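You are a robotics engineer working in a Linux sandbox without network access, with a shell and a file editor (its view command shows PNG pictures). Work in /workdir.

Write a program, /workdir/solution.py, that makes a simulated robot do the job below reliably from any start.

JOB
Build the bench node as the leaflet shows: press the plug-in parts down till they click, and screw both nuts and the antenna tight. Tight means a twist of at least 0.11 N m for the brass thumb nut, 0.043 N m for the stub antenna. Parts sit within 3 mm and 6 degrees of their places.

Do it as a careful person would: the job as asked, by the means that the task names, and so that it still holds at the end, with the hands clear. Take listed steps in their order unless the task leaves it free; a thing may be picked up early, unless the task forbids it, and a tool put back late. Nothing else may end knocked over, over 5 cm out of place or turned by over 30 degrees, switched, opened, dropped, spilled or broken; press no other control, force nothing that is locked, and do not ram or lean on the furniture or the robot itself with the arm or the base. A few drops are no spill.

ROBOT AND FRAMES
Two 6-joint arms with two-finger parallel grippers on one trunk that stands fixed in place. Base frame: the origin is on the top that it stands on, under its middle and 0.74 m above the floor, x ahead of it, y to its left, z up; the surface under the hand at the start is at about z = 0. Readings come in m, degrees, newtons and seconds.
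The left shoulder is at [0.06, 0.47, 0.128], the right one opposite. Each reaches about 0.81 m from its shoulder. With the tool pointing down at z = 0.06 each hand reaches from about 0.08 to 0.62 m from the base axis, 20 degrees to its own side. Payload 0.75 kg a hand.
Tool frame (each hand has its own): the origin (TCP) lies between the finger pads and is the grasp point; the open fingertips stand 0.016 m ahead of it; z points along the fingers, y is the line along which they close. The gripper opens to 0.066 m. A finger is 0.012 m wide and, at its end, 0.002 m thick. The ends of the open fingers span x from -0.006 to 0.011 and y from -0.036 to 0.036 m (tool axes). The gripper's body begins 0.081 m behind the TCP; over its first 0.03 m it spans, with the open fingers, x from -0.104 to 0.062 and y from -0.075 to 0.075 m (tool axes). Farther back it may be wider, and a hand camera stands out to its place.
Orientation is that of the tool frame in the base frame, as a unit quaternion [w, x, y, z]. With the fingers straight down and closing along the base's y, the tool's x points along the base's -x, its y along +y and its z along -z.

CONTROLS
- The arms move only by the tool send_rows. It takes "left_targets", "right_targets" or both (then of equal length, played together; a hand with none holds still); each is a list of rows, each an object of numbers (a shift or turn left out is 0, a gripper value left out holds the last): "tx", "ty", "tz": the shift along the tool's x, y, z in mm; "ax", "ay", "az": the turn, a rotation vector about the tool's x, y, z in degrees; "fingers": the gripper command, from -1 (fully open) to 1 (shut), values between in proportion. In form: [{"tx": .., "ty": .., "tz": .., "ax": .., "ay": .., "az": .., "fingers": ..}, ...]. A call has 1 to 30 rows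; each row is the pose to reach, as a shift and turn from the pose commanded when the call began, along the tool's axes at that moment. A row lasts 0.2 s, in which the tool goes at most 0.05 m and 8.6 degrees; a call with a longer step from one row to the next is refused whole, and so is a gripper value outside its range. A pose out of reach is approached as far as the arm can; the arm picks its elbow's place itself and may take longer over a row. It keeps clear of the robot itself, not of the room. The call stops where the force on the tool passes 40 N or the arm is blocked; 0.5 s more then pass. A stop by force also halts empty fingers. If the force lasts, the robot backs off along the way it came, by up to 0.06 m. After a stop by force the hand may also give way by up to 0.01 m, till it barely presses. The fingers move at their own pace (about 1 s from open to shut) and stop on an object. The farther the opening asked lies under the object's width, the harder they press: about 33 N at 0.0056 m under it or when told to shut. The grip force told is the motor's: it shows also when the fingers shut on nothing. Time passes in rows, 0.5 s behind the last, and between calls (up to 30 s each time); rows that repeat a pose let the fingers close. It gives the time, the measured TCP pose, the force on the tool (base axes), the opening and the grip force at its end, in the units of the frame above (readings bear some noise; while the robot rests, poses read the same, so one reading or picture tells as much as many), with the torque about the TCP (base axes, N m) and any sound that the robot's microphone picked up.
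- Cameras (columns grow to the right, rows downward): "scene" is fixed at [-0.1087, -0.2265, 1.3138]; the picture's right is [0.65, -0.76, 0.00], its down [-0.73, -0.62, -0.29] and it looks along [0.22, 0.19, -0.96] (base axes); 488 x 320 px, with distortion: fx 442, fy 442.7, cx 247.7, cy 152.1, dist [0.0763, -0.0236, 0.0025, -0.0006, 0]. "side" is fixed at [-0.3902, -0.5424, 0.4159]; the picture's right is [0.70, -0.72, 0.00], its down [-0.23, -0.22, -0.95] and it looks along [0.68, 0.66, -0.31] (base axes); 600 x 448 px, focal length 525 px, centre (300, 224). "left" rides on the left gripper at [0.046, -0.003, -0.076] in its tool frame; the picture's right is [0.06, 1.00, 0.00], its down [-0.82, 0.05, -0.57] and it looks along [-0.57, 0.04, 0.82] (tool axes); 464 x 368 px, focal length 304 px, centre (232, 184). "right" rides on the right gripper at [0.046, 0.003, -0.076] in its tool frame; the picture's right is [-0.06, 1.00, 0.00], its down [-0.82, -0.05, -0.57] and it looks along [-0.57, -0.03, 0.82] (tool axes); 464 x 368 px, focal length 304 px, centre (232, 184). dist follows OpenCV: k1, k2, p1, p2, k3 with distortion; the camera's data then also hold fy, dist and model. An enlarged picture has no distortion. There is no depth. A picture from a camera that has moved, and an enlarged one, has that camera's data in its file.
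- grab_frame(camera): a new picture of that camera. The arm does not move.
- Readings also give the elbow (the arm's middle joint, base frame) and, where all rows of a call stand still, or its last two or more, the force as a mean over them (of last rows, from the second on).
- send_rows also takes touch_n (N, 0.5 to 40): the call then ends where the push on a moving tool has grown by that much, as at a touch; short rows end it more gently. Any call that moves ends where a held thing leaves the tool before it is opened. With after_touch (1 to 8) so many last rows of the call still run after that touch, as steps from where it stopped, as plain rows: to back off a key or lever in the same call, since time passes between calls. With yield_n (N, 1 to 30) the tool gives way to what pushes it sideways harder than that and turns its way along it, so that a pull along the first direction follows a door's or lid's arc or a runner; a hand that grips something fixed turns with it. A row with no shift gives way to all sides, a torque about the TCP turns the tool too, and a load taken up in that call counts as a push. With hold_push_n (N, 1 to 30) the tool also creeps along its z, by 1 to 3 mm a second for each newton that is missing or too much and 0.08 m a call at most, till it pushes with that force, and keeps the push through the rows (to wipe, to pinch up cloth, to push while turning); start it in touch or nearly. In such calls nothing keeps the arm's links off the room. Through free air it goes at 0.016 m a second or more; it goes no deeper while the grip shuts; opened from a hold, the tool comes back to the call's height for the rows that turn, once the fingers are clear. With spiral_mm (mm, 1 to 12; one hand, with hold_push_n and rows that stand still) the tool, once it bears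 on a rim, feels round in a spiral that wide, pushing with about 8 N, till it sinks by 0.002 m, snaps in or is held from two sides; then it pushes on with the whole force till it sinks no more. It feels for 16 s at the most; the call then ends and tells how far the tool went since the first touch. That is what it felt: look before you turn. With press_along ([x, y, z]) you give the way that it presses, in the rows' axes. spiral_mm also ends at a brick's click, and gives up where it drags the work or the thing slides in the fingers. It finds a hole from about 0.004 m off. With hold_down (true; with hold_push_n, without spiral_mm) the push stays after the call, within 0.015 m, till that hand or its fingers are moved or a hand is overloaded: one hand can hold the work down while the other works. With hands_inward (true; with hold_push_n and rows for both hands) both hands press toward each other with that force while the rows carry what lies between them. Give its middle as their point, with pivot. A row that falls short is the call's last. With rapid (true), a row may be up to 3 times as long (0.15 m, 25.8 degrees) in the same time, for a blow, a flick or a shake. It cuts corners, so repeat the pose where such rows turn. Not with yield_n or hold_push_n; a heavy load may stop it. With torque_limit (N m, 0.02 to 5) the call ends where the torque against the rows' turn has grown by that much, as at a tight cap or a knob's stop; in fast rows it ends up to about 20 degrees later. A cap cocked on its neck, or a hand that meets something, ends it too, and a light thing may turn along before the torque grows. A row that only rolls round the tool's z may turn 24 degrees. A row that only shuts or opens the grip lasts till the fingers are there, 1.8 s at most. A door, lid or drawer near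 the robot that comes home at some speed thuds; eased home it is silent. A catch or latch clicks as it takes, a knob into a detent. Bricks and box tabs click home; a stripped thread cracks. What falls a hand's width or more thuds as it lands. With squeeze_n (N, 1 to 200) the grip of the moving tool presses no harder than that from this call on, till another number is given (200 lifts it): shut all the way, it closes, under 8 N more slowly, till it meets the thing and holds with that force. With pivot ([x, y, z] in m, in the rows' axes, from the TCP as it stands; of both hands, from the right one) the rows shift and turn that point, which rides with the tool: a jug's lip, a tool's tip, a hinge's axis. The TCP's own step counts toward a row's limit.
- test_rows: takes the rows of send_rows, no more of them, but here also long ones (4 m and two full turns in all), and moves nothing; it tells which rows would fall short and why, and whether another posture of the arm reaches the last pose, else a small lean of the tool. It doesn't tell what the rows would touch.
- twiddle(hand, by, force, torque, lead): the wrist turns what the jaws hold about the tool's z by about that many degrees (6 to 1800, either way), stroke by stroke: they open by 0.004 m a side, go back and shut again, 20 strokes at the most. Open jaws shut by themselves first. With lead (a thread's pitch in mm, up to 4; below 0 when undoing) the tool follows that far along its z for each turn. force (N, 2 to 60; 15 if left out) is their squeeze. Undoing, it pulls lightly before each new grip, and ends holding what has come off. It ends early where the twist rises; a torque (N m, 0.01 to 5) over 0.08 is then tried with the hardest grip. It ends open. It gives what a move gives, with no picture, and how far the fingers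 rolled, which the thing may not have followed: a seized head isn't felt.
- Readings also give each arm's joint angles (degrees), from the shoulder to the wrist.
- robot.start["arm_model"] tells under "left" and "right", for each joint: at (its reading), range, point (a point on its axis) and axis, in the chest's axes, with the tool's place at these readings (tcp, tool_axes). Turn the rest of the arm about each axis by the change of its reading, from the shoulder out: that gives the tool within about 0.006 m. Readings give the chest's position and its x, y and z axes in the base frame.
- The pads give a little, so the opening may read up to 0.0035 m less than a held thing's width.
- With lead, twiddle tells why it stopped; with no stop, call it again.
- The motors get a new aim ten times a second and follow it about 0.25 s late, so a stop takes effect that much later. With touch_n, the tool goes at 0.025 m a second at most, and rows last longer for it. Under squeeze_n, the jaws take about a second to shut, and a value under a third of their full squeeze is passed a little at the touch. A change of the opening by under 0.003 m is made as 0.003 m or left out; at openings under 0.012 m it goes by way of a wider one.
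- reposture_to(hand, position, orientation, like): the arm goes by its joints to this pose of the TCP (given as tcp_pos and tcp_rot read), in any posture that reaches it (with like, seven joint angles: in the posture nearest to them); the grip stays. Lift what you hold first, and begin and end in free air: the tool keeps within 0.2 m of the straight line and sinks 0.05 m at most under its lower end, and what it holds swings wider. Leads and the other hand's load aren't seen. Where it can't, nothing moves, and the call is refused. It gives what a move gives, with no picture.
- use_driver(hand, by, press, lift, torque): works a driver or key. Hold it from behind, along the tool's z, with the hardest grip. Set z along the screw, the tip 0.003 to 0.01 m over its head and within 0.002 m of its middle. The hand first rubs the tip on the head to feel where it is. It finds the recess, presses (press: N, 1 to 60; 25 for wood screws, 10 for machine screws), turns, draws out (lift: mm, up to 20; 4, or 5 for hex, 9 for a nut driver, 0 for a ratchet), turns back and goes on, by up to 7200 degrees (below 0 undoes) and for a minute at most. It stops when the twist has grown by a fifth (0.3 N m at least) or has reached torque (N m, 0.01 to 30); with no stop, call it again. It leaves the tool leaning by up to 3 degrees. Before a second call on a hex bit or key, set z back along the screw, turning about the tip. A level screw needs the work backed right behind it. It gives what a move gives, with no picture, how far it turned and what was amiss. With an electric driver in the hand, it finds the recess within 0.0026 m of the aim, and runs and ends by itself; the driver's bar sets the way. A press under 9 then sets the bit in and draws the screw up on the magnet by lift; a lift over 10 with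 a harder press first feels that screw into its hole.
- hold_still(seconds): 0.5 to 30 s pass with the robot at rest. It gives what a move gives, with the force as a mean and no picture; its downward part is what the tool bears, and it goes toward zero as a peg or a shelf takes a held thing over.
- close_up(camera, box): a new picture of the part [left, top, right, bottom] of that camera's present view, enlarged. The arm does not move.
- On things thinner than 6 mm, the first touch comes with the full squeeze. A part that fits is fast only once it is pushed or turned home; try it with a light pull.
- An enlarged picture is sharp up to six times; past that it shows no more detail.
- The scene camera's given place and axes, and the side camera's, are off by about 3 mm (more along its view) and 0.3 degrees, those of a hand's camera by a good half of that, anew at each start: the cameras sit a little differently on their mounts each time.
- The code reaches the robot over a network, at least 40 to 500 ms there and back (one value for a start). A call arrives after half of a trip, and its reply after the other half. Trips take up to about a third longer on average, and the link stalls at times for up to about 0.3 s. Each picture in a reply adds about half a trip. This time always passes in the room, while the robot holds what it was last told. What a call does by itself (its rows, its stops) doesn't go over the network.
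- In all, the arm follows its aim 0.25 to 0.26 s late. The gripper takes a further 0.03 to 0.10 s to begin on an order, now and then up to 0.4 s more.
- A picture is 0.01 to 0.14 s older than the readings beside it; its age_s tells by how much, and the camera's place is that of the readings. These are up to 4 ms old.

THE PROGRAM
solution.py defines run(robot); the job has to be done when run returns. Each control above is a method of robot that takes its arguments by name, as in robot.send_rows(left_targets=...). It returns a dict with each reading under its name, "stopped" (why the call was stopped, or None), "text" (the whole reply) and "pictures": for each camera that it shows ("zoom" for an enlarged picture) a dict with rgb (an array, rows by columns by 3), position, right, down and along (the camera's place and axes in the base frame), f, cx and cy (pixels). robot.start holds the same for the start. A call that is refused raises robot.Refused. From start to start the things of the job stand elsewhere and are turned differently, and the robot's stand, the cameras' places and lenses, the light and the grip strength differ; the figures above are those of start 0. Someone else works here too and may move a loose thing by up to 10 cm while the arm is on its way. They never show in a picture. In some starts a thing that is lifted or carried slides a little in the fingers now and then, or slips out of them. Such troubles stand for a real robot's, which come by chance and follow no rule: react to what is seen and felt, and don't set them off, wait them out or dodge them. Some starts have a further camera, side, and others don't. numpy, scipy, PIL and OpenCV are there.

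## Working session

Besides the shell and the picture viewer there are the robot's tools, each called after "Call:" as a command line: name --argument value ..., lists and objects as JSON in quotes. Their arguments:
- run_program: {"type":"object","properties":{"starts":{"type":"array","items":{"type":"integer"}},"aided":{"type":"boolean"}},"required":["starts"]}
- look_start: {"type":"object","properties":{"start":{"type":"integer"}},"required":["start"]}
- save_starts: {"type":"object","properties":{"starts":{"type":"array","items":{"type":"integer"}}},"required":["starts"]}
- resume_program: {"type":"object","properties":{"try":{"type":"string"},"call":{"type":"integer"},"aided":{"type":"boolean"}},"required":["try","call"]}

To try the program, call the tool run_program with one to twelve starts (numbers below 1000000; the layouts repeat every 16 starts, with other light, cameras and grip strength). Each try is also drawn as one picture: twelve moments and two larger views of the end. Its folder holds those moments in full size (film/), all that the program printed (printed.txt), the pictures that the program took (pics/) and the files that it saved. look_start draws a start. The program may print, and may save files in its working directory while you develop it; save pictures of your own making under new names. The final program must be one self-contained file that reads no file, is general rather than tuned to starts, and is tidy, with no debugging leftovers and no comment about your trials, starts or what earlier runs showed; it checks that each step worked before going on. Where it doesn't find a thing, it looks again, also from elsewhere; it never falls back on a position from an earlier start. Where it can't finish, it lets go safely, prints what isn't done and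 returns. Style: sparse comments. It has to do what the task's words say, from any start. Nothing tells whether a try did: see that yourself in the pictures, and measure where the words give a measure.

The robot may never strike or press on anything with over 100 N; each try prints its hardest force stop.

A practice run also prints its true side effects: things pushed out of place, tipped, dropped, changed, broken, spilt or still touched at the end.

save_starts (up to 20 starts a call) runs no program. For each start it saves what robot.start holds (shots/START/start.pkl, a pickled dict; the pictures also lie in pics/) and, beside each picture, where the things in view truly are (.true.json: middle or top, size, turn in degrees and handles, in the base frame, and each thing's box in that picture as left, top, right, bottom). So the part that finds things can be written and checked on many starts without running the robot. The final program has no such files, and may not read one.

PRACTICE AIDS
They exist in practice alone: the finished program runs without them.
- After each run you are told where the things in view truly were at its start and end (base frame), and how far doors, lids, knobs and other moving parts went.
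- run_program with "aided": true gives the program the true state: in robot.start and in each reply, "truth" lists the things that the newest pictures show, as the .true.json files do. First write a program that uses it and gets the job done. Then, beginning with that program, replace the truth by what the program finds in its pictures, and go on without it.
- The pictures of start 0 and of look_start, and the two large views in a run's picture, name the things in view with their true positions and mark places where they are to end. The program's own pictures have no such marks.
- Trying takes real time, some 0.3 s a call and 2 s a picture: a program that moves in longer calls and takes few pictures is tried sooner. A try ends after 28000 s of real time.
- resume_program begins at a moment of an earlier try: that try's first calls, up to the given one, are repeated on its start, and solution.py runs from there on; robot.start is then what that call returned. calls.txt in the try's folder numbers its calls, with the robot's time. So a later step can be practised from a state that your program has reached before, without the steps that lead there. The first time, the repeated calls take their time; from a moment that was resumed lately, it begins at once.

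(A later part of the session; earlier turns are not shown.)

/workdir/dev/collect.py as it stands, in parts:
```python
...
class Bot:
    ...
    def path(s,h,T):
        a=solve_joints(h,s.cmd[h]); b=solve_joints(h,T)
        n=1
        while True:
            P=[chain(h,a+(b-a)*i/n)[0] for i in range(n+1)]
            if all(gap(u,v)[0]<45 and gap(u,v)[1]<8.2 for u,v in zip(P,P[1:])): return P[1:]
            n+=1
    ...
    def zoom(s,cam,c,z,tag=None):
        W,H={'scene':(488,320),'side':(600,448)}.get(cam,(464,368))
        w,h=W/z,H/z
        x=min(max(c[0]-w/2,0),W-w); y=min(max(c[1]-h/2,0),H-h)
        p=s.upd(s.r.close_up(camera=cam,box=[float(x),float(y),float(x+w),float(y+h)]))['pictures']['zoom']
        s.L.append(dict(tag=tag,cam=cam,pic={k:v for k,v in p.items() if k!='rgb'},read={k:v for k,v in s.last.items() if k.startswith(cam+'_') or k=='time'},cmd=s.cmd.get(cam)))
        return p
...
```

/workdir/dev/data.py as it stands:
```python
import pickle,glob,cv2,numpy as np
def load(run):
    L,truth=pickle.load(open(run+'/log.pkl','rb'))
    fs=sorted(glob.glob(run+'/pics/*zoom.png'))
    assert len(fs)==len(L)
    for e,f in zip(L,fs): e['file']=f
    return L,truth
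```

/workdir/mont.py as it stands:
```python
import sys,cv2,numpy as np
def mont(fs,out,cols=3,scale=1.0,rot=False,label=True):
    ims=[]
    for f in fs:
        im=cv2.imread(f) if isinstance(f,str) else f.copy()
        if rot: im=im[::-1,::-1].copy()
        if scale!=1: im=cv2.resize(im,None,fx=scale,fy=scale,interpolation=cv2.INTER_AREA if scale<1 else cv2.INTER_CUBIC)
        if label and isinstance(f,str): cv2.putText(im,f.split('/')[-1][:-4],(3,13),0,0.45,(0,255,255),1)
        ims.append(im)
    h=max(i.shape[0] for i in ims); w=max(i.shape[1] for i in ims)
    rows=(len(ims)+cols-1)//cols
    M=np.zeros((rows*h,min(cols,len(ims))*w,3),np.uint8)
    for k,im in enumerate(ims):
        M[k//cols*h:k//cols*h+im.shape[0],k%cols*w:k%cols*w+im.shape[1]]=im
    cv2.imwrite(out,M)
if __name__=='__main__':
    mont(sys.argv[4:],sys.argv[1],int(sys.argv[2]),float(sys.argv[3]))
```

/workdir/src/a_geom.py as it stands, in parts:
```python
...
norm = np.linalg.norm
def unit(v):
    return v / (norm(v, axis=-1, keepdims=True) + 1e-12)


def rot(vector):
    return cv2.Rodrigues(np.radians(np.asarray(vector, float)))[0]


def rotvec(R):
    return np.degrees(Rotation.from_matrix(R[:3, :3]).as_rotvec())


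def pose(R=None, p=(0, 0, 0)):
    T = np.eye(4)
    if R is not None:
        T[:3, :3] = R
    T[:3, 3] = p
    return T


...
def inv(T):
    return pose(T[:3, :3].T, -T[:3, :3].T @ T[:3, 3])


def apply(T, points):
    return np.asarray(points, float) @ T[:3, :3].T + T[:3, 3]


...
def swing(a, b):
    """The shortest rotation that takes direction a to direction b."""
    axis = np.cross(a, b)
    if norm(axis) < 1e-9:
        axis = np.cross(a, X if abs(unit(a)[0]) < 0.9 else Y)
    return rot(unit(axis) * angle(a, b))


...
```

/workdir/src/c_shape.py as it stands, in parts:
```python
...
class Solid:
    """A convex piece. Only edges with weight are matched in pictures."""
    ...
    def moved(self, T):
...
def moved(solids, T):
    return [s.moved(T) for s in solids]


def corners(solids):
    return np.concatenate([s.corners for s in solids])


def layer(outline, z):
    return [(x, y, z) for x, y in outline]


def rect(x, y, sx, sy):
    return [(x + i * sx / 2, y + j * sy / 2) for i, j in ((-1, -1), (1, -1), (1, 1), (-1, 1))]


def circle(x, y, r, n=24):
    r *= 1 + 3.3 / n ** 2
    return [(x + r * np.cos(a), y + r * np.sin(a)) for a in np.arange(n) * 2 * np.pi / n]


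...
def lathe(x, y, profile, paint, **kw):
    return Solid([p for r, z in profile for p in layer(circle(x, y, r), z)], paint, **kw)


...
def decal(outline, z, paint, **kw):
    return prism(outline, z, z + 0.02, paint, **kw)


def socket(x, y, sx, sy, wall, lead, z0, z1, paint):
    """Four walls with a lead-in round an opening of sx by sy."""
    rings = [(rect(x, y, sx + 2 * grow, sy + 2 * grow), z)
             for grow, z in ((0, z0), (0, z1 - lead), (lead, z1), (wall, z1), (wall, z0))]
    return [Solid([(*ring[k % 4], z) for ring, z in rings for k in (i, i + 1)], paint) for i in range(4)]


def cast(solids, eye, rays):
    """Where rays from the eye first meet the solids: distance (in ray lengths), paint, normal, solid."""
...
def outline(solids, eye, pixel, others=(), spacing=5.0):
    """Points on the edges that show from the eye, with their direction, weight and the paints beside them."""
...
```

View /tmp/m.png

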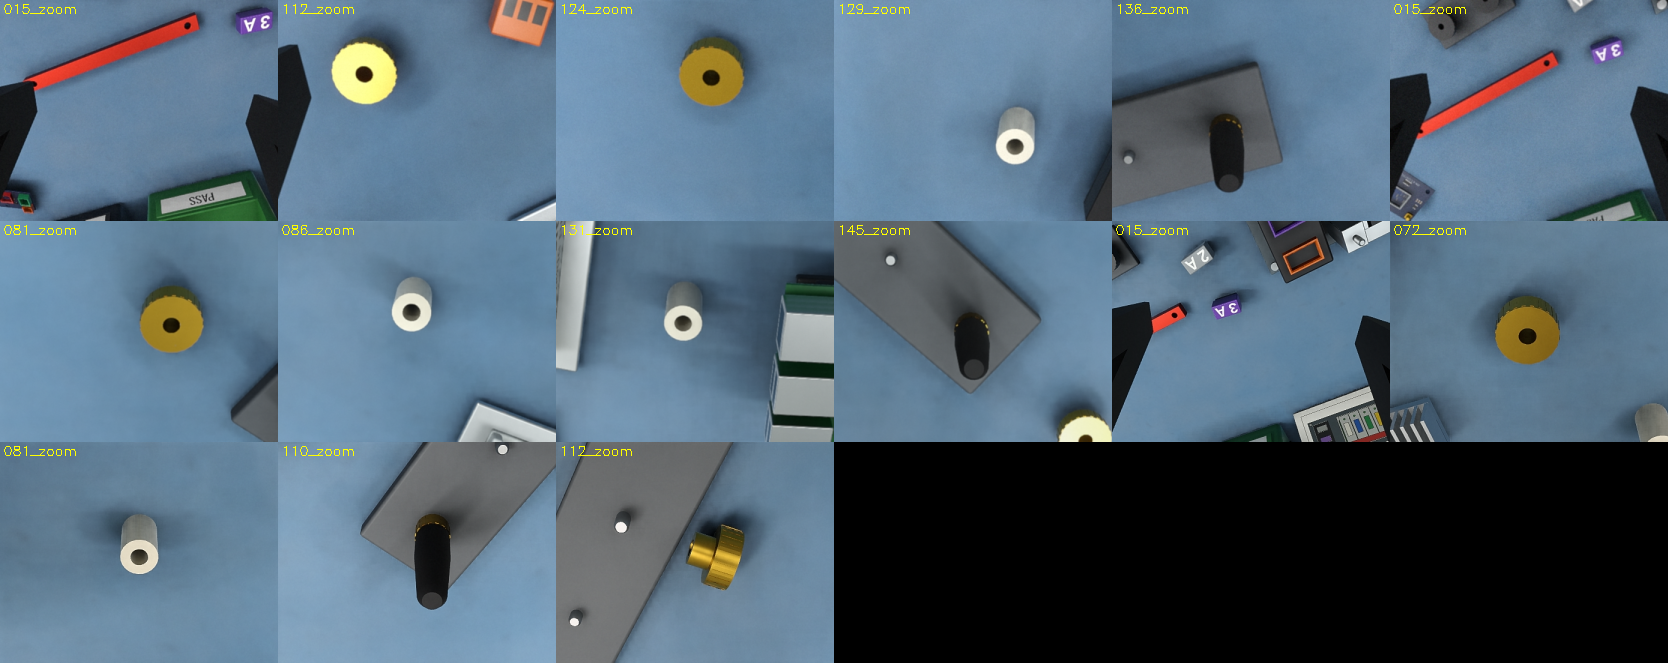

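```bash
cd /workdir; python3 - <<'E'
import sys; sys.path.insert(0,'dev')
from data import *
from mont import mont
out=[]
for nm in('controller','computer','node'):
    c=[]
    for s in (2,8,11):
        L,t=load(f'runs/006_start{s}')
        for e in L:
            if not isinstance(e['tag'],str) and e['tag']['name'].startswith(nm):
                d=np.array(e['tag']['centre'])-e['pic']['position']; 
                c.append((np.degrees(np.arccos(-d[2]/np.linalg.norm(d))),e['file']))
    c.sort(); print(c[:3],c[-1]); out+=[f for a,f in c[:3]]+[c[-1][1]]
mont(out,'/tmp/m.png',4,1,label=False)
E
```

```text
[(np.float64(4.618626776669139), 'runs/006_start2/pics/028_zoom.png'), (np.float64(4.9230364193473735), 'runs/006_start8/pics/034_zoom.png'), (np.float64(5.777431510789289), 'runs/006_start8/pics/027_zoom.png')] (np.float64(60.5958130962235), 'runs/006_start2/pics/095_zoom.png')
[(np.float64(8.734312467160757), 'runs/006_start8/pics/128_zoom.png'), (np.float64(10.571550320379822), 'runs/006_start11/pics/029_zoom.png'), (np.float64(10.700037347733447), 'runs/006_start11/pics/037_zoom.png')] (np.float64(51.164361938844756), 'runs/006_start2/pics/083_zoom.png')
[(np.float64(2.5635926260208444), 'runs/006_start8/pics/114_zoom.png'), (np.float64(3.4426089887858806), 'runs/006_start8/pics/121_zoom.png'), (np.float64(6.803666771553736), 'runs/006_start2/pics/073_zoom.png')] (np.float64(49.910906531181396), 'runs/006_start11/pics/053_zoom.png')
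```

View /tmp/m.png

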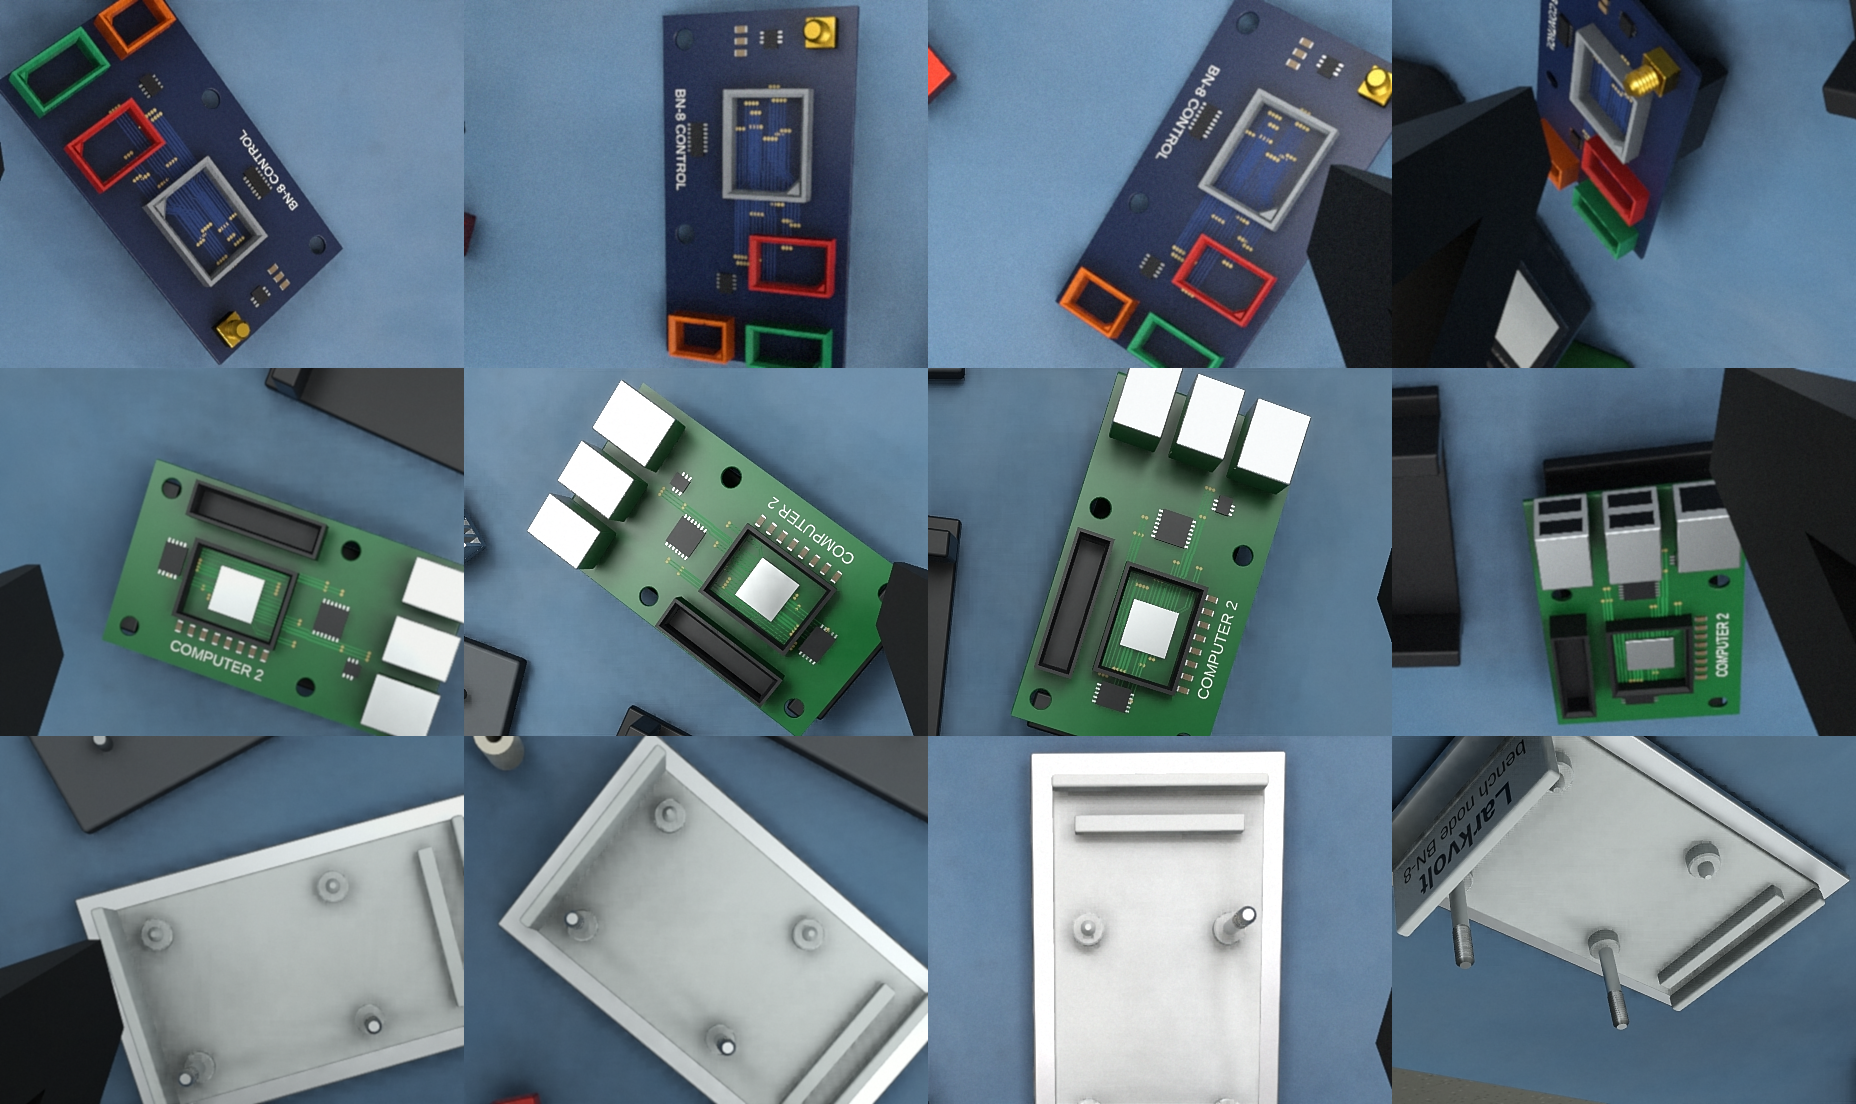

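```bash
cd /workdir; cat > dev/rectify.py <<'E'
import sys; sys.path.insert(0,'/workdir')
import cv2,json,numpy as np
def K(f):
    j=json.load(open(f.replace('.png','.json'))); return np.array([[j['f'],0,j['cx']],[0,j['f'],j['cy']],[0,0,1]])
def pnp(f,P,U):
    ok,r,t=cv2.solvePnP(np.array(P,float),np.array(U,float),K(f),None,flags=cv2.SOLVEPNP_SQPNP)
    T=np.eye(4);T[:3,:3]=cv2.Rodrigues(r)[0];T[:3,3]=t.ravel();return T
def rectify(f,T,z,sx=60,sy=34,k=8):
    X,Y=np.meshgrid(np.arange(-sx,sx,1/k),np.arange(sy,-sy,-1/k))
    q=np.stack([X,Y,0*X+z],-1)@T[:3,:3].T+T[:3,3]; u=q@K(f).T; u=(u[...,:2]/u[...,2:]).astype('f4')
    o=cv2.remap(cv2.imread(f),u[...,0],u[...,1],cv2.INTER_CUBIC)
    for x in range(-sx//10*10+10,sx,10):
        cv2.putText(o,str(x),((x+sx)*k-8,12),0,0.4,(0,255,255))
        for y in range(-sy//10*10+10,sy,10):
            cv2.drawMarker(o,((x+sx)*k,(sy-y)*k),(0,255,255),0,7); cv2.putText(o,str(y),(0,(sy-y)*k+4),0,0.4,(0,255,255))
    return o
E
python3 - <<'E'
import sys; sys.path.insert(0,'dev')
from rectify import *
from mont import mont
f='runs/004_start0/pics/054_zoom.png'
T=pnp(f,[(52,29,0),(52,-29,0),(-52,-29,0),(-52,29,0)],[(239,34),(419,78),(289,345),(137,337)])
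a=rectify(f,T,0); b=rectify(f,T,6)
f='runs/004_start0/pics/030_zoom.png'
T=pnp(f,[(-68,40,3),(-68,-40,3),(68,-40,3),(68,40,3)],[(420,77),(199,-3),(113,315),(282,360)])
c=rectify(f,T,8,72,42,6)
mont([a,b,c],'/tmp/m.png',2)
E
```

```text
(no output)
```

View /tmp/m.png

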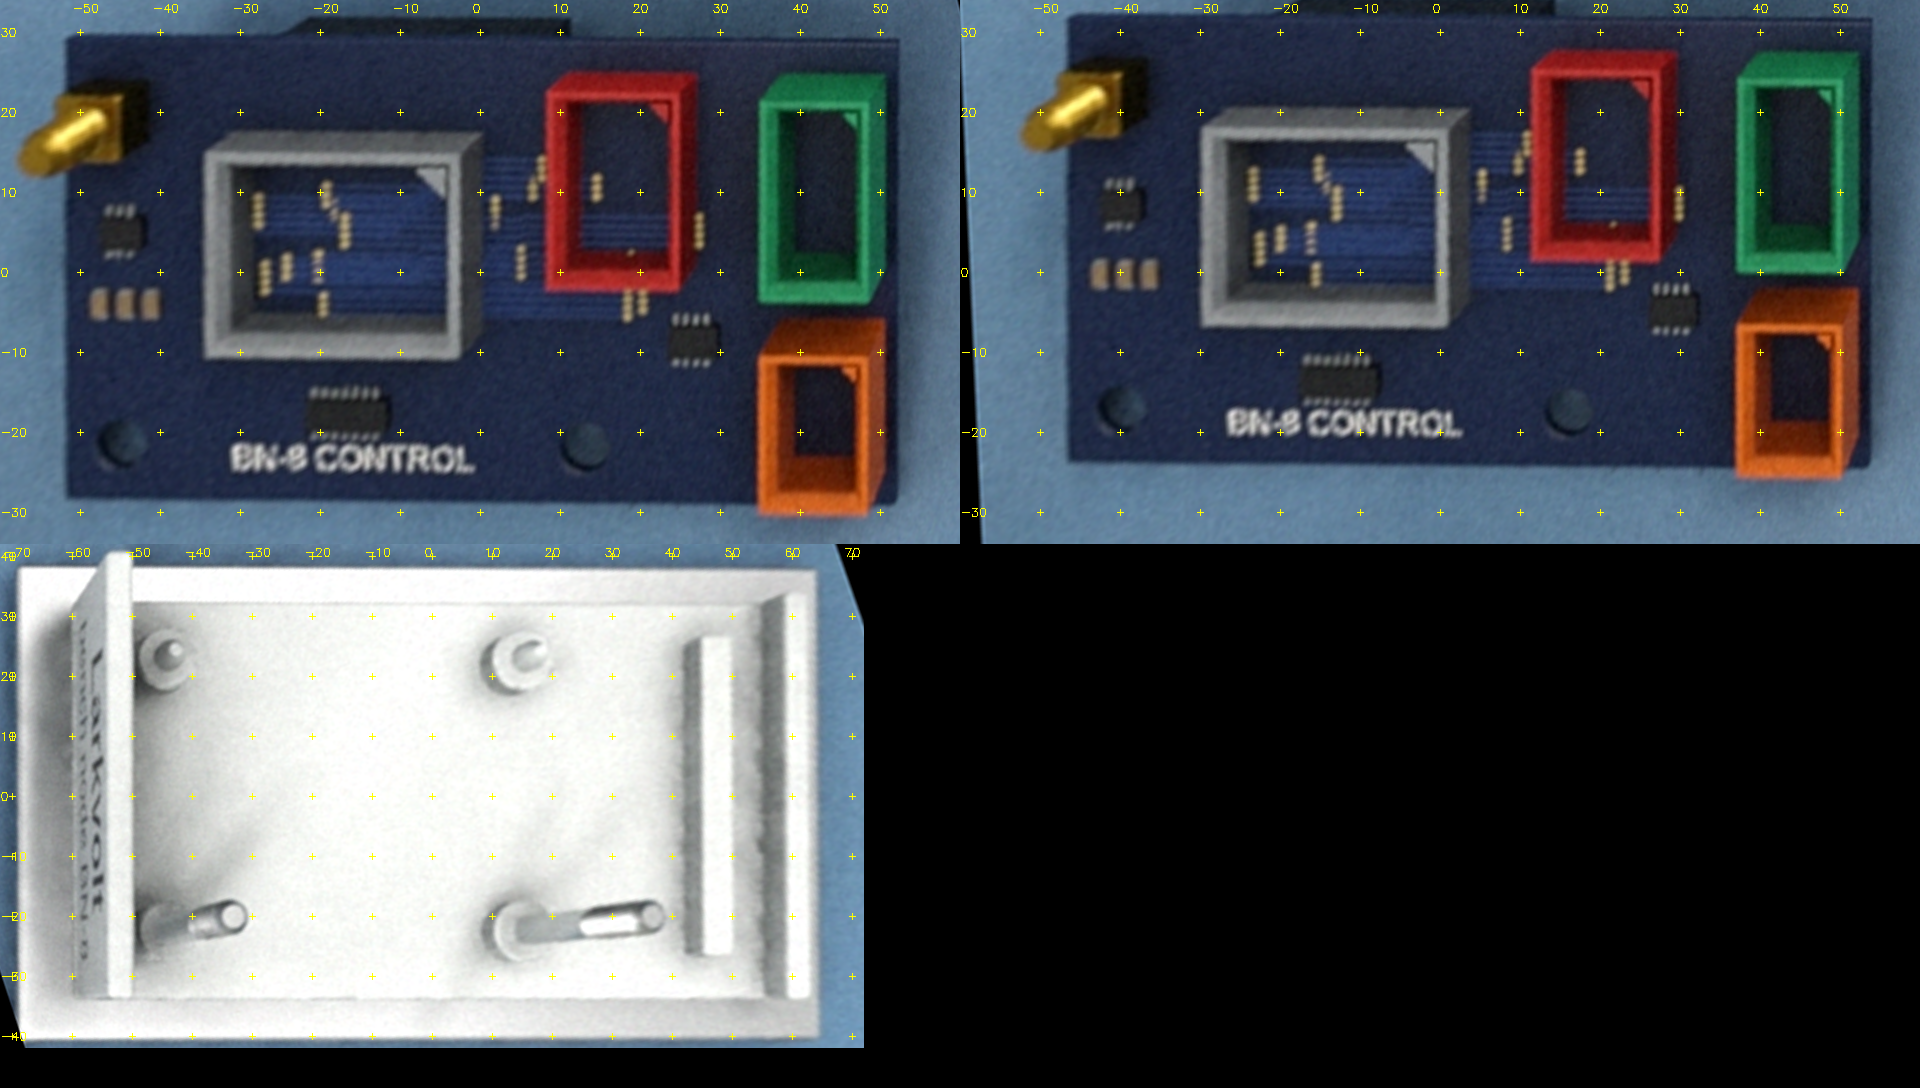

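```bash
cd /workdir; cat > src/e_vision.py <<'E'
# ---------------------------------------------------------------- pictures

def tone(rgb):
    return np.log(rgb + np.float32(30))


def hue(toned):
    """Two colour differences and the brightness."""
    return np.stack([toned[..., 0] - toned[..., 1], toned[..., 2] - toned[..., 1], toned.mean(-1)], -1)


class View:
    """A picture without distortion, balanced so that the bench has its own colour."""

    def __init__(self, picture, T, bench):
        self.T, self.f, self.centre = T, picture["f"], np.array([picture["cx"], picture["cy"]]) - 0.5
        self.rgb = np.asarray(picture["rgb"], np.float32)
        self.size = np.array(self.rgb.shape[1::-1])
        self.balance(bench)

    def balance(self, bench):
        few = self.rgb[::4, ::4].reshape(-1, 3)
        for width in (0.12, 0.07):
            off = hue(tone(few)) - hue(tone(np.asarray(bench, np.float32)))
            near = (norm(off[:, :2], axis=1) < width) & (np.abs(off[:, 2]) < 0.35)
            if near.mean() > 0.12:
                bench = np.median(few[near], axis=0)
        self.bench = bench
        self.image = tone(self.rgb * (COLOUR[0] / bench).astype(np.float32))
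        self.blurred = {}

    def blur(self, sigma):
        if sigma not in self.blurred:
            self.blurred[sigma] = cv2.GaussianBlur(self.image, (0, 0), sigma)
        return self.blurred[sigma]

    def project(self, points):
        q = apply(inv(self.T), points)
        return q[..., :2] / np.maximum(q[..., 2:], 1) * self.f + self.centre

    def rays(self, pixels):
        u = (np.asarray(pixels, float) - self.centre) / self.f
        return np.concatenate([u, np.ones_like(u[..., :1])], -1) @ self.T[:3, :3].T

    def onto(self, pixels, z):
        rays = self.rays(pixels)
        return self.T[:3, 3] + rays * ((z - self.T[2, 3]) / rays[..., 2:])

    def inside(self, pixels, margin=0):
        return ((pixels >= margin) & (pixels <= self.size - 1 - margin)).all(-1)

    def pixel(self, point):
        return max(apply(inv(self.T), point)[2], 10) / self.f

    def edges(self, solids, T, others=(), spacing=5.0):
        """The outline of solids at T that lies in the picture; others may hide it."""
        pixel = self.pixel(apply(T, corners(solids).mean(0)))
        points, across, *rest = outline(solids, apply(inv(T), self.T[:3, 3]), pixel, moved(others, inv(T)), spacing)
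        at = self.project(apply(T, points))
        normal = unit(self.project(apply(T, points + 0.1 * across)) - at)
        keep = self.inside(at, 3)
        return [a[keep] for a in (points, at, normal, *rest)]

    def steps(self, at, normal, near, far, reach):
        """The three clearest colour steps within reach across each point: where they lie and how clear they are."""
        stride = max(1.0, round(reach / 8))
        s = np.arange(-np.ceil(reach / stride) - 2, np.ceil(reach / stride) + 3) * stride
        image, along = self.blur(0.7 * stride), normal[:, ::-1] * [-1, 1]
        profile = 0
        for k in (-1.5, 0, 1.5):
            u = ((at + k * along)[:, None] + s[:, None] * normal[:, None]).astype(np.float32)
            profile = profile + cv2.remap(image, u[..., 0], u[..., 1], cv2.INTER_LINEAR, None, cv2.BORDER_REPLICATE)
        slope = (profile[:, 2:] - profile[:, :-2]) / 3
        size = norm(slope, axis=2)
        expected = tone(COLOUR[far]) - tone(COLOUR[near])
        trust = (np.minimum(TRUST[near], TRUST[far]) * np.minimum(norm(expected, axis=1) / 0.7, 1))[:, None]
        size *= 1 - trust * np.clip(0.55 - (unit(slope) * unit(expected)[:, None]).sum(2), 0, 0.85)
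        a, b, c = size[:, :-2], size[:, 1:-1], size[:, 2:]
        peaks = np.where((b > a) & (b >= c), b, 0)
        best = np.argsort(-peaks, axis=1)[:, :3]
        fine = s[2:-2] + stride * np.clip(0.5 * (a - c) / np.minimum(a - 2 * b + c, -1e-6), -0.5, 0.5)
        height = np.take_along_axis(peaks, best, 1)
        clear = height ** 2 / (height ** 2 + 0.11 ** 2) * np.sqrt(height / (height[:, :1] + 1e-6))
        return np.take_along_axis(fine, best, 1), clear


class Fit:
    """A pose, the share of its outline that the pictures bear out, that outline's length and the pose's spread."""

    def __init__(self, T, support=0.0, length=0.0, spread=None):
        self.T, self.support, self.length = T, support, length
        self.spread = np.eye(6) * 1e4 if spread is None else spread


def fit(views, solids, T, reaches=(10, 5, 3), others=(), loose=(30, 30, 30, 20, 20, 20), axes=None, prior=None):
    """Pull the outline onto the pictures' edges. loose is the doubt about the prior: shifts and turns along axes."""
    prior = T if prior is None else prior
    axes = np.kron(np.eye(2), np.eye(3) if axes is None else axes[:3, :3])
    stiff = axes @ np.diag(1.0 / np.square(np.array(loose, float))) @ axes.T
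    result = Fit(T)
    for reach in reaches:
        found = []
        for view in views:
            points, at, normal, weight, near, far = view.edges(solids, T, others, max(4.0, reach * 0.7))
            if len(points):
                found.append((view, points, at, normal, weight, *view.steps(at, normal, near, far, reach)))
        if sum(len(f[1]) for f in found) < 8:
            return Fit(T)
        for width in np.maximum(reach * np.array([0.7, 0.5, 0.35, 0.25]), 0.9):
            H = stiff.copy()
            g = -stiff @ np.r_[T[:3, 3] - prior[:3, 3], rotvec(T[:3, :3] @ prior[:3, :3].T)]
            held = total = length = 0.0
            for view, points, at, normal, weight, offsets, clear in found:
                P = apply(T, points)
                now = view.project(P)
                miss = offsets - ((now - at) * normal).sum(1)[:, None]
                merit = clear / (1 + (miss / width) ** 2) ** 2
                pick = merit.argmax(1)[:, None]
                miss, merit = np.take_along_axis(miss, pick, 1)[:, 0], np.take_along_axis(merit, pick, 1)[:, 0]
                depth = apply(inv(view.T), P)[:, 2:]
                pull = np.c_[normal * view.f, -(normal * (now - view.centre)).sum(1)] / depth @ view.T[:3, :3].T
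                J = np.c_[pull, np.radians(np.cross(P - T[:3, 3], pull))]
                w = weight * merit / (1.5 + (0.15 * view.f / depth[:, 0]) ** 2)
                H += (J.T * w) @ J
                g += (J.T * w) @ miss
                slack = 1.3 + 0.12 * view.f / depth[:, 0]
                held += (weight * np.take_along_axis(clear, pick, 1)[:, 0] * (np.abs(miss) < slack)).sum()
                total += weight.sum()
                length += (weight * depth[:, 0]).sum() / view.f * max(4.0, reach * 0.7)
            step = np.linalg.solve(H, g)
            T = pose(rot(step[3:]) @ T[:3, :3], T[:3, 3] + step[:3])
            result = Fit(T, held / total, length, np.linalg.inv(H))
    return result


def likeness(toned):
    """For each paint, how well each pixel matches it, from 0 to 1."""
    h = hue(toned)
    maps = []
    for name, colour in zip(PAINTS, COLOUR):
        best = 0
        shades = {"bench": (0.6, 0.8, 1.0, 1.2), "black": (0.4, 1, 1.7), "finger": (0.4, 1.0),
                  "metal": (0.45, 0.65, 0.9, 1.25), "white": (0.6, 0.85, 1.1)}.get(name, (0.45, 0.7, 1.0, 1.3))
        for shade in shades:
            for glare in (0,) if name in ("bench", "finger") else (0, 25):
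                off = h - hue(tone(colour * np.float32(shade) + np.float32(glare)))
                width = 0.075 if name == "bench" else 0.09 + 0.13 * norm(hue(tone(colour))[:2])
                best = np.maximum(best, np.exp(-0.5 * ((off[..., 0] ** 2 + off[..., 1] ** 2) / np.float32(width ** 2)
                                                       + (off[..., 2] / 0.2) ** 2)))
        maps.append(best)
    return np.array(maps, np.float32)


class Finder:
    """Slides rendered guesses over a reduced copy of a picture and scores their edges and colours."""

    def __init__(self, view, point, pixel):
        self.view, self.scale = view, min(1.0, view.pixel(point) / pixel)
        small = cv2.resize(view.image, None, fx=self.scale, fy=self.scale, interpolation=cv2.INTER_AREA)
        smooth = cv2.GaussianBlur(small, (0, 0), 0.7)
        gx, gy = (cv2.Sobel(smooth, cv2.CV_32F, *d, scale=0.25) for d in ((1, 0), (0, 1)))
        maps = []
        for a in np.arange(8) * np.pi / 8:
            c, s = np.float32(np.cos(a)), np.float32(np.sin(a))
            edge = np.maximum(norm(c * gx + s * gy, axis=2) - norm(c * gy - s * gx, axis=2), 0)
            edge = edge ** 2 / (edge ** 2 + 0.12 ** 2)
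            maps.append(0.5 * (edge + cv2.dilate(edge, np.ones((3, 3)))) - 0.3)
        like = likeness(smooth)
        floor = np.array([0.15 if t > 0.5 else 0.45 for t in TRUST], np.float32)[:, None, None]
        colour = like * (1 - 0.6 * like[0]) - floor * like[0] - 0.35 * (1 - like) * (TRUST > 0.5)[:, None, None]
        colour[PAINT["hole"]] = 0
        self.maps = np.concatenate([np.array(maps), colour]).astype(np.float32)
        self.padded = {}

    def template(self, solids, T, others):
        view, spacing = self.view, 2.5 / self.scale
        _, at, normal, weight, _, _ = view.edges(solids, T, others, spacing) if self.whole(solids, T) else [()] * 6
        if len(at) < 6:
            return None
        bins = np.round(np.arctan2(normal[:, 1], normal[:, 0]) * 8 / np.pi).astype(int) % 8
        low, high = at.min(0), at.max(0)
        step = max(spacing, np.sqrt(np.prod(high - low) / 160))
        grid = np.stack(np.meshgrid(*(np.arange(a + step / 2, b + 1, step) for a, b in zip(low, high))), -1)
        grid = grid.reshape(-1, 2)
        _, paint, _, which = cast(list(solids) + moved(others, inv(T)), apply(inv(T), view.T[:3, 3]),
                                  view.rays(grid) @ T[:3, :3])
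        hit = (which >= 0) & (which < len(solids))
        at = np.round((np.r_[at, grid[hit]] + 0.5) * self.scale - 0.5).astype(int)
        return np.r_[bins, 8 + paint[hit]], at, np.r_[weight, np.full(hit.sum(), 0.8 * weight.sum() / max(hit.sum(), 1))]

    def whole(self, solids, T):
        return self.view.inside(self.view.project(T[:3, 3]), -0.2 * self.view.size.min())

    def slide(self, solids, T, reach, others=()):
        """The best score of the guess T within reach, and the guess moved there at the same height."""
        template = self.template(solids, T, others)
        if template is None:
            return -1.0, 0.0, T
        r = int(np.ceil(reach / self.view.pixel(T[:3, 3]) * self.scale))
        pad = r + 2
        if pad not in self.padded:
            self.padded[pad] = np.pad(self.maps, ((0, 0), (pad, pad), (pad, pad)))
        maps, score = self.padded[pad], np.zeros((2 * r + 1, 2 * r + 1), np.float32)
        for k, (x, y), w in zip(template[0], template[1] + 2, template[2].astype(np.float32)):
            score += w * maps[k, y:y + 2 * r + 1, x:x + 2 * r + 1]
        y, x = np.unravel_index(score.argmax(), score.shape)
        p = self.view.onto(self.view.project(T[:3, 3]) + (np.array([x, y]) - r) / self.scale, T[2, 3])
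        return score.max() / template[2].sum(), template[2].sum(), pose(T[:3, :3], p)


E
cat > dev/pm.py <<'E'
"""parametric models for measuring"""
import sys; sys.path.insert(0,'/workdir')
import numpy as np
src=''.join(open(f'/workdir/src/{n}.py').read() for n in('a_geom','b_kin','c_shape','e_vision'))
exec(src)
class P(dict):
    __getattr__=dict.__getitem__
HOLES=[(-45,-22),(13,-22)]
def ctrl(p):
    S=[box(0,0,104,58,-p.t,0,'navy')]
    S+=[decal(circle(x,p.hy,p.hr),0,'hole') for x in(p.hx0,p.hx1)]
    S+=socket(p.fx,p.fy,p.fsx,p.fsy,p.fw,p.fl,0,p.fh,'grey')
    S+=socket(p.rx,p.ry,p.rsx,p.rsy,p.rw,p.rl,0,p.rh,'red')
    S+=socket(p.px,p.gy,p.psx,p.gsy,p.pw,p.pl,0,p.ph,'green')
    S+=socket(p.px,p.oy,p.psx,p.osy,p.pw,p.pl,0,p.ph,'orange')
    S+=[box(p.ax,p.ay,p.ab,p.ab,0,p.ah,'brass'),lathe(p.ax,p.ay,[(p.ar,p.ah),(p.ar,p.at-p.ac),(p.ar-p.ac,p.at)],'brass')]
    S+=[box(p.ux,p.uy,p.usx,p.usy,p.uz,-p.t,'black')]
    return S
def comp(p):
    S=[box(0,0,104,58,-p.t,0,'pcb')]
    S+=[decal(circle(x,y,p.hr),0,'hole') for x in(p.hx0,p.hx1) for y in(p.hy,-p.hy)]
    S+=socket(p.cx,p.cy,p.csx,p.csy,p.cw,p.cl,0,p.ch,'black')
    S+=socket(p.ux,p.uy,p.usx,p.usy,p.uw,p.ul,0,p.uh,'black')
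    S+=[decal(rect(p.ux,p.uy,p.usx,p.usy),0,'black',weight=0)]
    S+=[box(p.cx,p.cy,p.ds,p.ds,0,p.dh,'metal')]
    S+=[box(p.x1,p.y1,p.sx1,p.sy1,0,p.h1,'metal'),box(p.x2,p.y2,p.sx2,p.sy2,0,p.h2,'metal'),box(p.x2,p.y3,p.sx2,p.sy2,0,p.h2,'metal')]
    S+=[box(p.ix,p.iy,p.isz,p.isz,0,p.ih,'slate',weight=0.5)]
    return S
def chassis(p):
    S=[box(0,0,136,80,0,p.t,'metal',fillet=p.f),box(p.ix,0,p.isx,p.isy,p.t,p.t2,'metal')]
    S+=[box(p.wx,0,p.wt,p.wy,p.t2,p.wh,'metal',fillet=p.f),box(p.lx,0,p.lt,p.wy,p.t2,p.lh,'metal',fillet=p.f),box(p.bx,0,p.bt,p.by,p.t2,p.bh,'metal')]
    for x in(p.hx0,p.hx1):
        S+=[rod(x,y,p.br,p.t2,p.bh,'metal') for y in(p.hy,-p.hy)]
        S+=[lathe(x,p.hy,[(p.sr,p.bh),(p.sr,p.sh-p.sc),(p.st,p.sh)],'metal'),lathe(x,-p.hy,[(p.sr,p.bh),(p.sr,p.pm),(p.pt,p.ph)],'metal')]
    return S
def plug(n,col):
    def f(p):
        L=p.L
        S=[box(0,0,p.bx,L,p.th,p.H,col,fillet=p.f)]
        def sec(g): 
            a,b=p.tx/2-g,p.tl/2-g
            return [(-a,-b),(a,-b),(a,b-p.k),(a-p.k,b),(-a,b)]
        S+=[Solid(layer(sec(p.c),0)+layer(sec(0),p.cz)+layer(sec(0),p.th),col)]
        S+=[box(p.bx/2+0.01,(i-(n-1)/2)*p.pitch,0.02,p.ww,p.w0,p.w1,'black') for i in range(n)]
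        return S
    return f
def radio(p):
    return [box(0,0,p.sx,p.sy,p.th,p.H,'red',fillet=p.f),box(0,p.ly,p.lx,p.ls,p.H,p.lh,'metal'),box(0,0,p.tx,p.ty,0,p.th,'black')]
def fan(p):
    m=p.m; a=p.s/2-p.mi
    return [box(0,0,p.s,p.s,p.th,p.H,'black',fillet=p.f),decal(circle(0,0,p.hr),p.H+p.hz,'white'),decal([(a,a),(a-m,a),(a,a-m)],p.H,'white'),box(0,0,p.tx,p.ty,0,p.th,'black'),decal(circle(0,0,p.r,16),p.H-0.01,'finger',weight=0.5)]
def cooler(p):
    return [box(0,0,p.sx,p.sy,p.th,p.bh,'metal'),box(0,0,p.tx,p.ty,0,p.th,'metal')]+[box((i-3.5)*p.pitch,0,p.ft,p.sy,p.bh,p.H,'metal') for i in range(8)]
def spacer(p):
    return [rod(0,0,p.r,0,p.H,'white'),decal(circle(0,0,p.hr),p.H,'hole')]
def nut(p):
    return [rod(0,0,p.r,p.th,p.H,'brass'),rod(0,0,p.br,0,p.th,'brass'),decal(circle(0,0,p.hr),p.H,'black')]
def antenna(p):
    return [rod(0,0,p.r,0,p.th,'brass'),lathe(0,0,[(p.r1,p.th),(p.r2,p.H-p.c),(p.r3,p.H)],'black')]
M={
'controller':(ctrl,P(t=1.6,hx0=-45,hx1=13,hy=-22,hr=3,fx=-15.5,fy=4.7,fsx=26.5,fsy=20.5,fw=2.5,fl=1,fh=5,rx=19,ry=12.5,rsx=12.5,rsy=20.5,rw=2,rl=1,rh=5,px=44,gy=13,oy=-15.5,psx=9,gsy=20,osy=15,pw=2,pl=1,ph=7,ax=-45,ay=20,ab=8,ah=5,ar=2.8,at=14,ac=.6,ux=-16,uy=22,usx=38,usy=7,uz=-18)),
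'computer':(comp,P(t=1.6,hx0=-45,hx1=13,hy=-22,hr=3,cx=-16,cy=-3,csx=27,csy=20,cw=2.3,cl=1,ch=5,ux=-16,uy=21,usx=38,usy=7,uw=2,ul=1,uh=8,ds=14,dh=1.5,x1=43,y1=-18,sx1=20,sy1=16,h1=13.5,x2=44,y2=1,y3=19,sx2=17,sy2=13.5,h2=15.5,ix=14,iy=-1,isz=9,ih=1)),
'node':(chassis,P(t=3,f=.3,ix=0,isx=122,isy=66,t2=6,wx=-59.5,wt=3,wy=66,wh=30,lx=59.5,lt=3,lh=12,bx=46,bt=4,by=52,bh=11,hx0=-45,hx1=13,hy=-22,br=4.5,sr=2.3,sh=43,sc=1,st=1.6,pm=13,pt=1,ph=16)),
'four-pole':(plug(4,'green'),P(L=22.3,bx=12,th=8,H=22,f=.5,tx=8.5,tl=19.5,k=2.5,c=1,cz=1.5,pitch=5.08,ww=3.6,w0=10.5,w1=15.5)),
'three-pole':(plug(3,'orange'),P(L=17.2,bx=12,th=8,H=22,f=.5,tx=8.5,tl=14.5,k=2.5,c=1,cz=1.5,pitch=5.08,ww=3.6,w0=10.5,w1=15.5)),
'radio':(radio,P(sx=16,sy=24,th=6,H=17,f=.6,ly=-4,lx=13,ls=14,lh=19,tx=12,ty=20)),
'clip-in':(fan,P(s=36,th=6,H=19,f=.3,hr=6,hz=0,m=7,mi=.5,tx=26,ty=20,r=15)),
'chip':(cooler,P(sx=28,sy=20,th=3,bh=6,tx=26,ty=19,pitch=3.8,ft=1.3,H=16)),
'nylon':(spacer,P(r=6,H=20,hr=2.8)),
'brass':(nut,P(r=10,th=7,H=15,br=5.5,hr=2.7)),
'stub':(antenna,P(r=6,th=7,r1=5.8,r2=4.5,r3=3,c=3,H=49)),
}
import json,os
if os.path.exists('/workdir/dev/params.json'):
    for k,v in json.load(open('/workdir/dev/params.json')).items(): M[k][1].update({a:b for a,b in v.items() if a in M[k][1]})
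def mkview(f,bench=None):
    j=json.load(open(f.replace('.png','.json'))); j['rgb']=cv2.imread(f)[...,::-1]
    R=np.c_[j['right'],j['down'],j['along']]; u,_,vt=np.linalg.svd(R)
    return View(j,pose(u@vt,np.array(j['position'])*1000),COLOUR[0] if bench is None else bench)
def draw(v,S,T,others=(),k=1,crop=False):
    im=cv2.resize(np.ascontiguousarray(v.rgb[...,::-1]).astype(np.uint8),None,fx=k,fy=k,interpolation=cv2.INTER_CUBIC)
    pts,at,*_=v.edges(S,T,others,3)
    for u in (at+.5)*k-.5: cv2.circle(im,(int(round(u[0]*16)),int(round(u[1]*16))),9,(255,0,255),-1,cv2.LINE_AA,4)
    if crop and len(at):
        a=np.maximum((at.min(0)-12)*k,0).astype(int); b=((at.max(0)+12)*k).astype(int); im=im[a[1]:b[1],a[0]:b[0]]
        s=crop/max(im.shape); im=cv2.resize(im,None,fx=s,fy=s,interpolation=cv2.INTER_AREA if s<1 else cv2.INTER_CUBIC)
    return im
E
cat > dev/init_poses.py <<'E'
import sys; sys.path.insert(0,'/workdir/dev')
from pm import *
from data import load
from mont import mont
import pickle,time,glob
def entries():
    out=[]
    for run in sorted(glob.glob('/workdir/runs/006_start*')+glob.glob('/workdir/runs/007_start*')):
        if not os.path.exists(run+'/log.pkl'): continue
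        L,t=load(run)
        out+=[dict(e,run=run) for e in L if isinstance(e['tag'],dict)]
    T0={t['name'].split()[0]:t for c in('scene','side') for t in json.load(open(f'/workdir/shots/0/pics/000_{c}.true.json'))['things']}
    fs=sorted(glob.glob('/workdir/runs/004_start0/pics/*zoom.png'))[3:]
    names=['node']*4+['controller']*4+['computer']*4+['chip']*3+['three-pole']*4+['four-pole']*4+['clip-in']*4+['radio']*3
    out+=[dict(file=f,tag=T0[n],run='004') for f,n in zip(fs,names)]
    return out
def truthT(t,S):
    k=t['name'].split()[0]; C=corners(S); mid=(C.min(0)+C.max(0))/2
    Rs=[rot(Z*t['yaw'])]
    if k=='controller': Rs=[rot(Z*(t['yaw']+d))@swing(Z,rot(Z*a)@rot(Y*t['tilt'])@Z) for a in range(-90,0,15) for d in(-3,0,3)]
    elif t['tilt']>45: Rs=[rot(Z*(t['yaw']+a))@rot(Y*-90) for a in range(0,360,15)]
    elif k=='clip-in': Rs=[rot(Z*(t['yaw']+a)) for a in (0,90,180,270)]
    return [pose(R,np.array(t['centre'])*1000-R@mid) for R in Rs]
if __name__=='__main__':
    try: D=pickle.load(open('/workdir/dev/poses.pkl','rb'))
    except: D={}
    for name in sys.argv[1:]:
        S=M[name][0](M[name][1]); ims=[]; t0=time.time()
        for e in entries():
            if not e['tag']['name'].startswith(name): continue
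            v=mkview(e['file']); Ts=truthT(e['tag'],S); big=e['tag']['size'][0]>.1
            F=Finder(v,Ts[0][:3,3],1.3 if big else .55)
            c=[F.slide(S,T,45 if big else 25) for T in Ts]; c.sort(key=lambda a:-a[0])
            fits=[]
            for sc,_,T in c[:3]:
                # keep the bearing's turn
                T=pose(swing(Ts[0][:3,3]-v.T[:3,3],T[:3,3]-v.T[:3,3])@T[:3,:3],T[:3,3])
                fits.append(fit([v],S,T,(12,8,5,4,3,3),loose=(10,10,10,6,6,6)))
            f=max(fits,key=lambda f:f.support)
            D[e['file']]=(name,f.T,f.support)
            im=draw(v,S,f.T,crop=230); cv2.putText(im,f'{f.support:.2f} {c[0][0]:.2f}',(2,12),0,.45,(0,255,255)); ims.append(im)
        print(name,len(ims),time.time()-t0)
        mont(ims,f'/tmp/{name}.png',8)
    pickle.dump(D,open('/workdir/dev/poses.pkl','wb'))
E
python3 dev/init_poses.py controller
```

```text
controller 44 10.268333435058594
```

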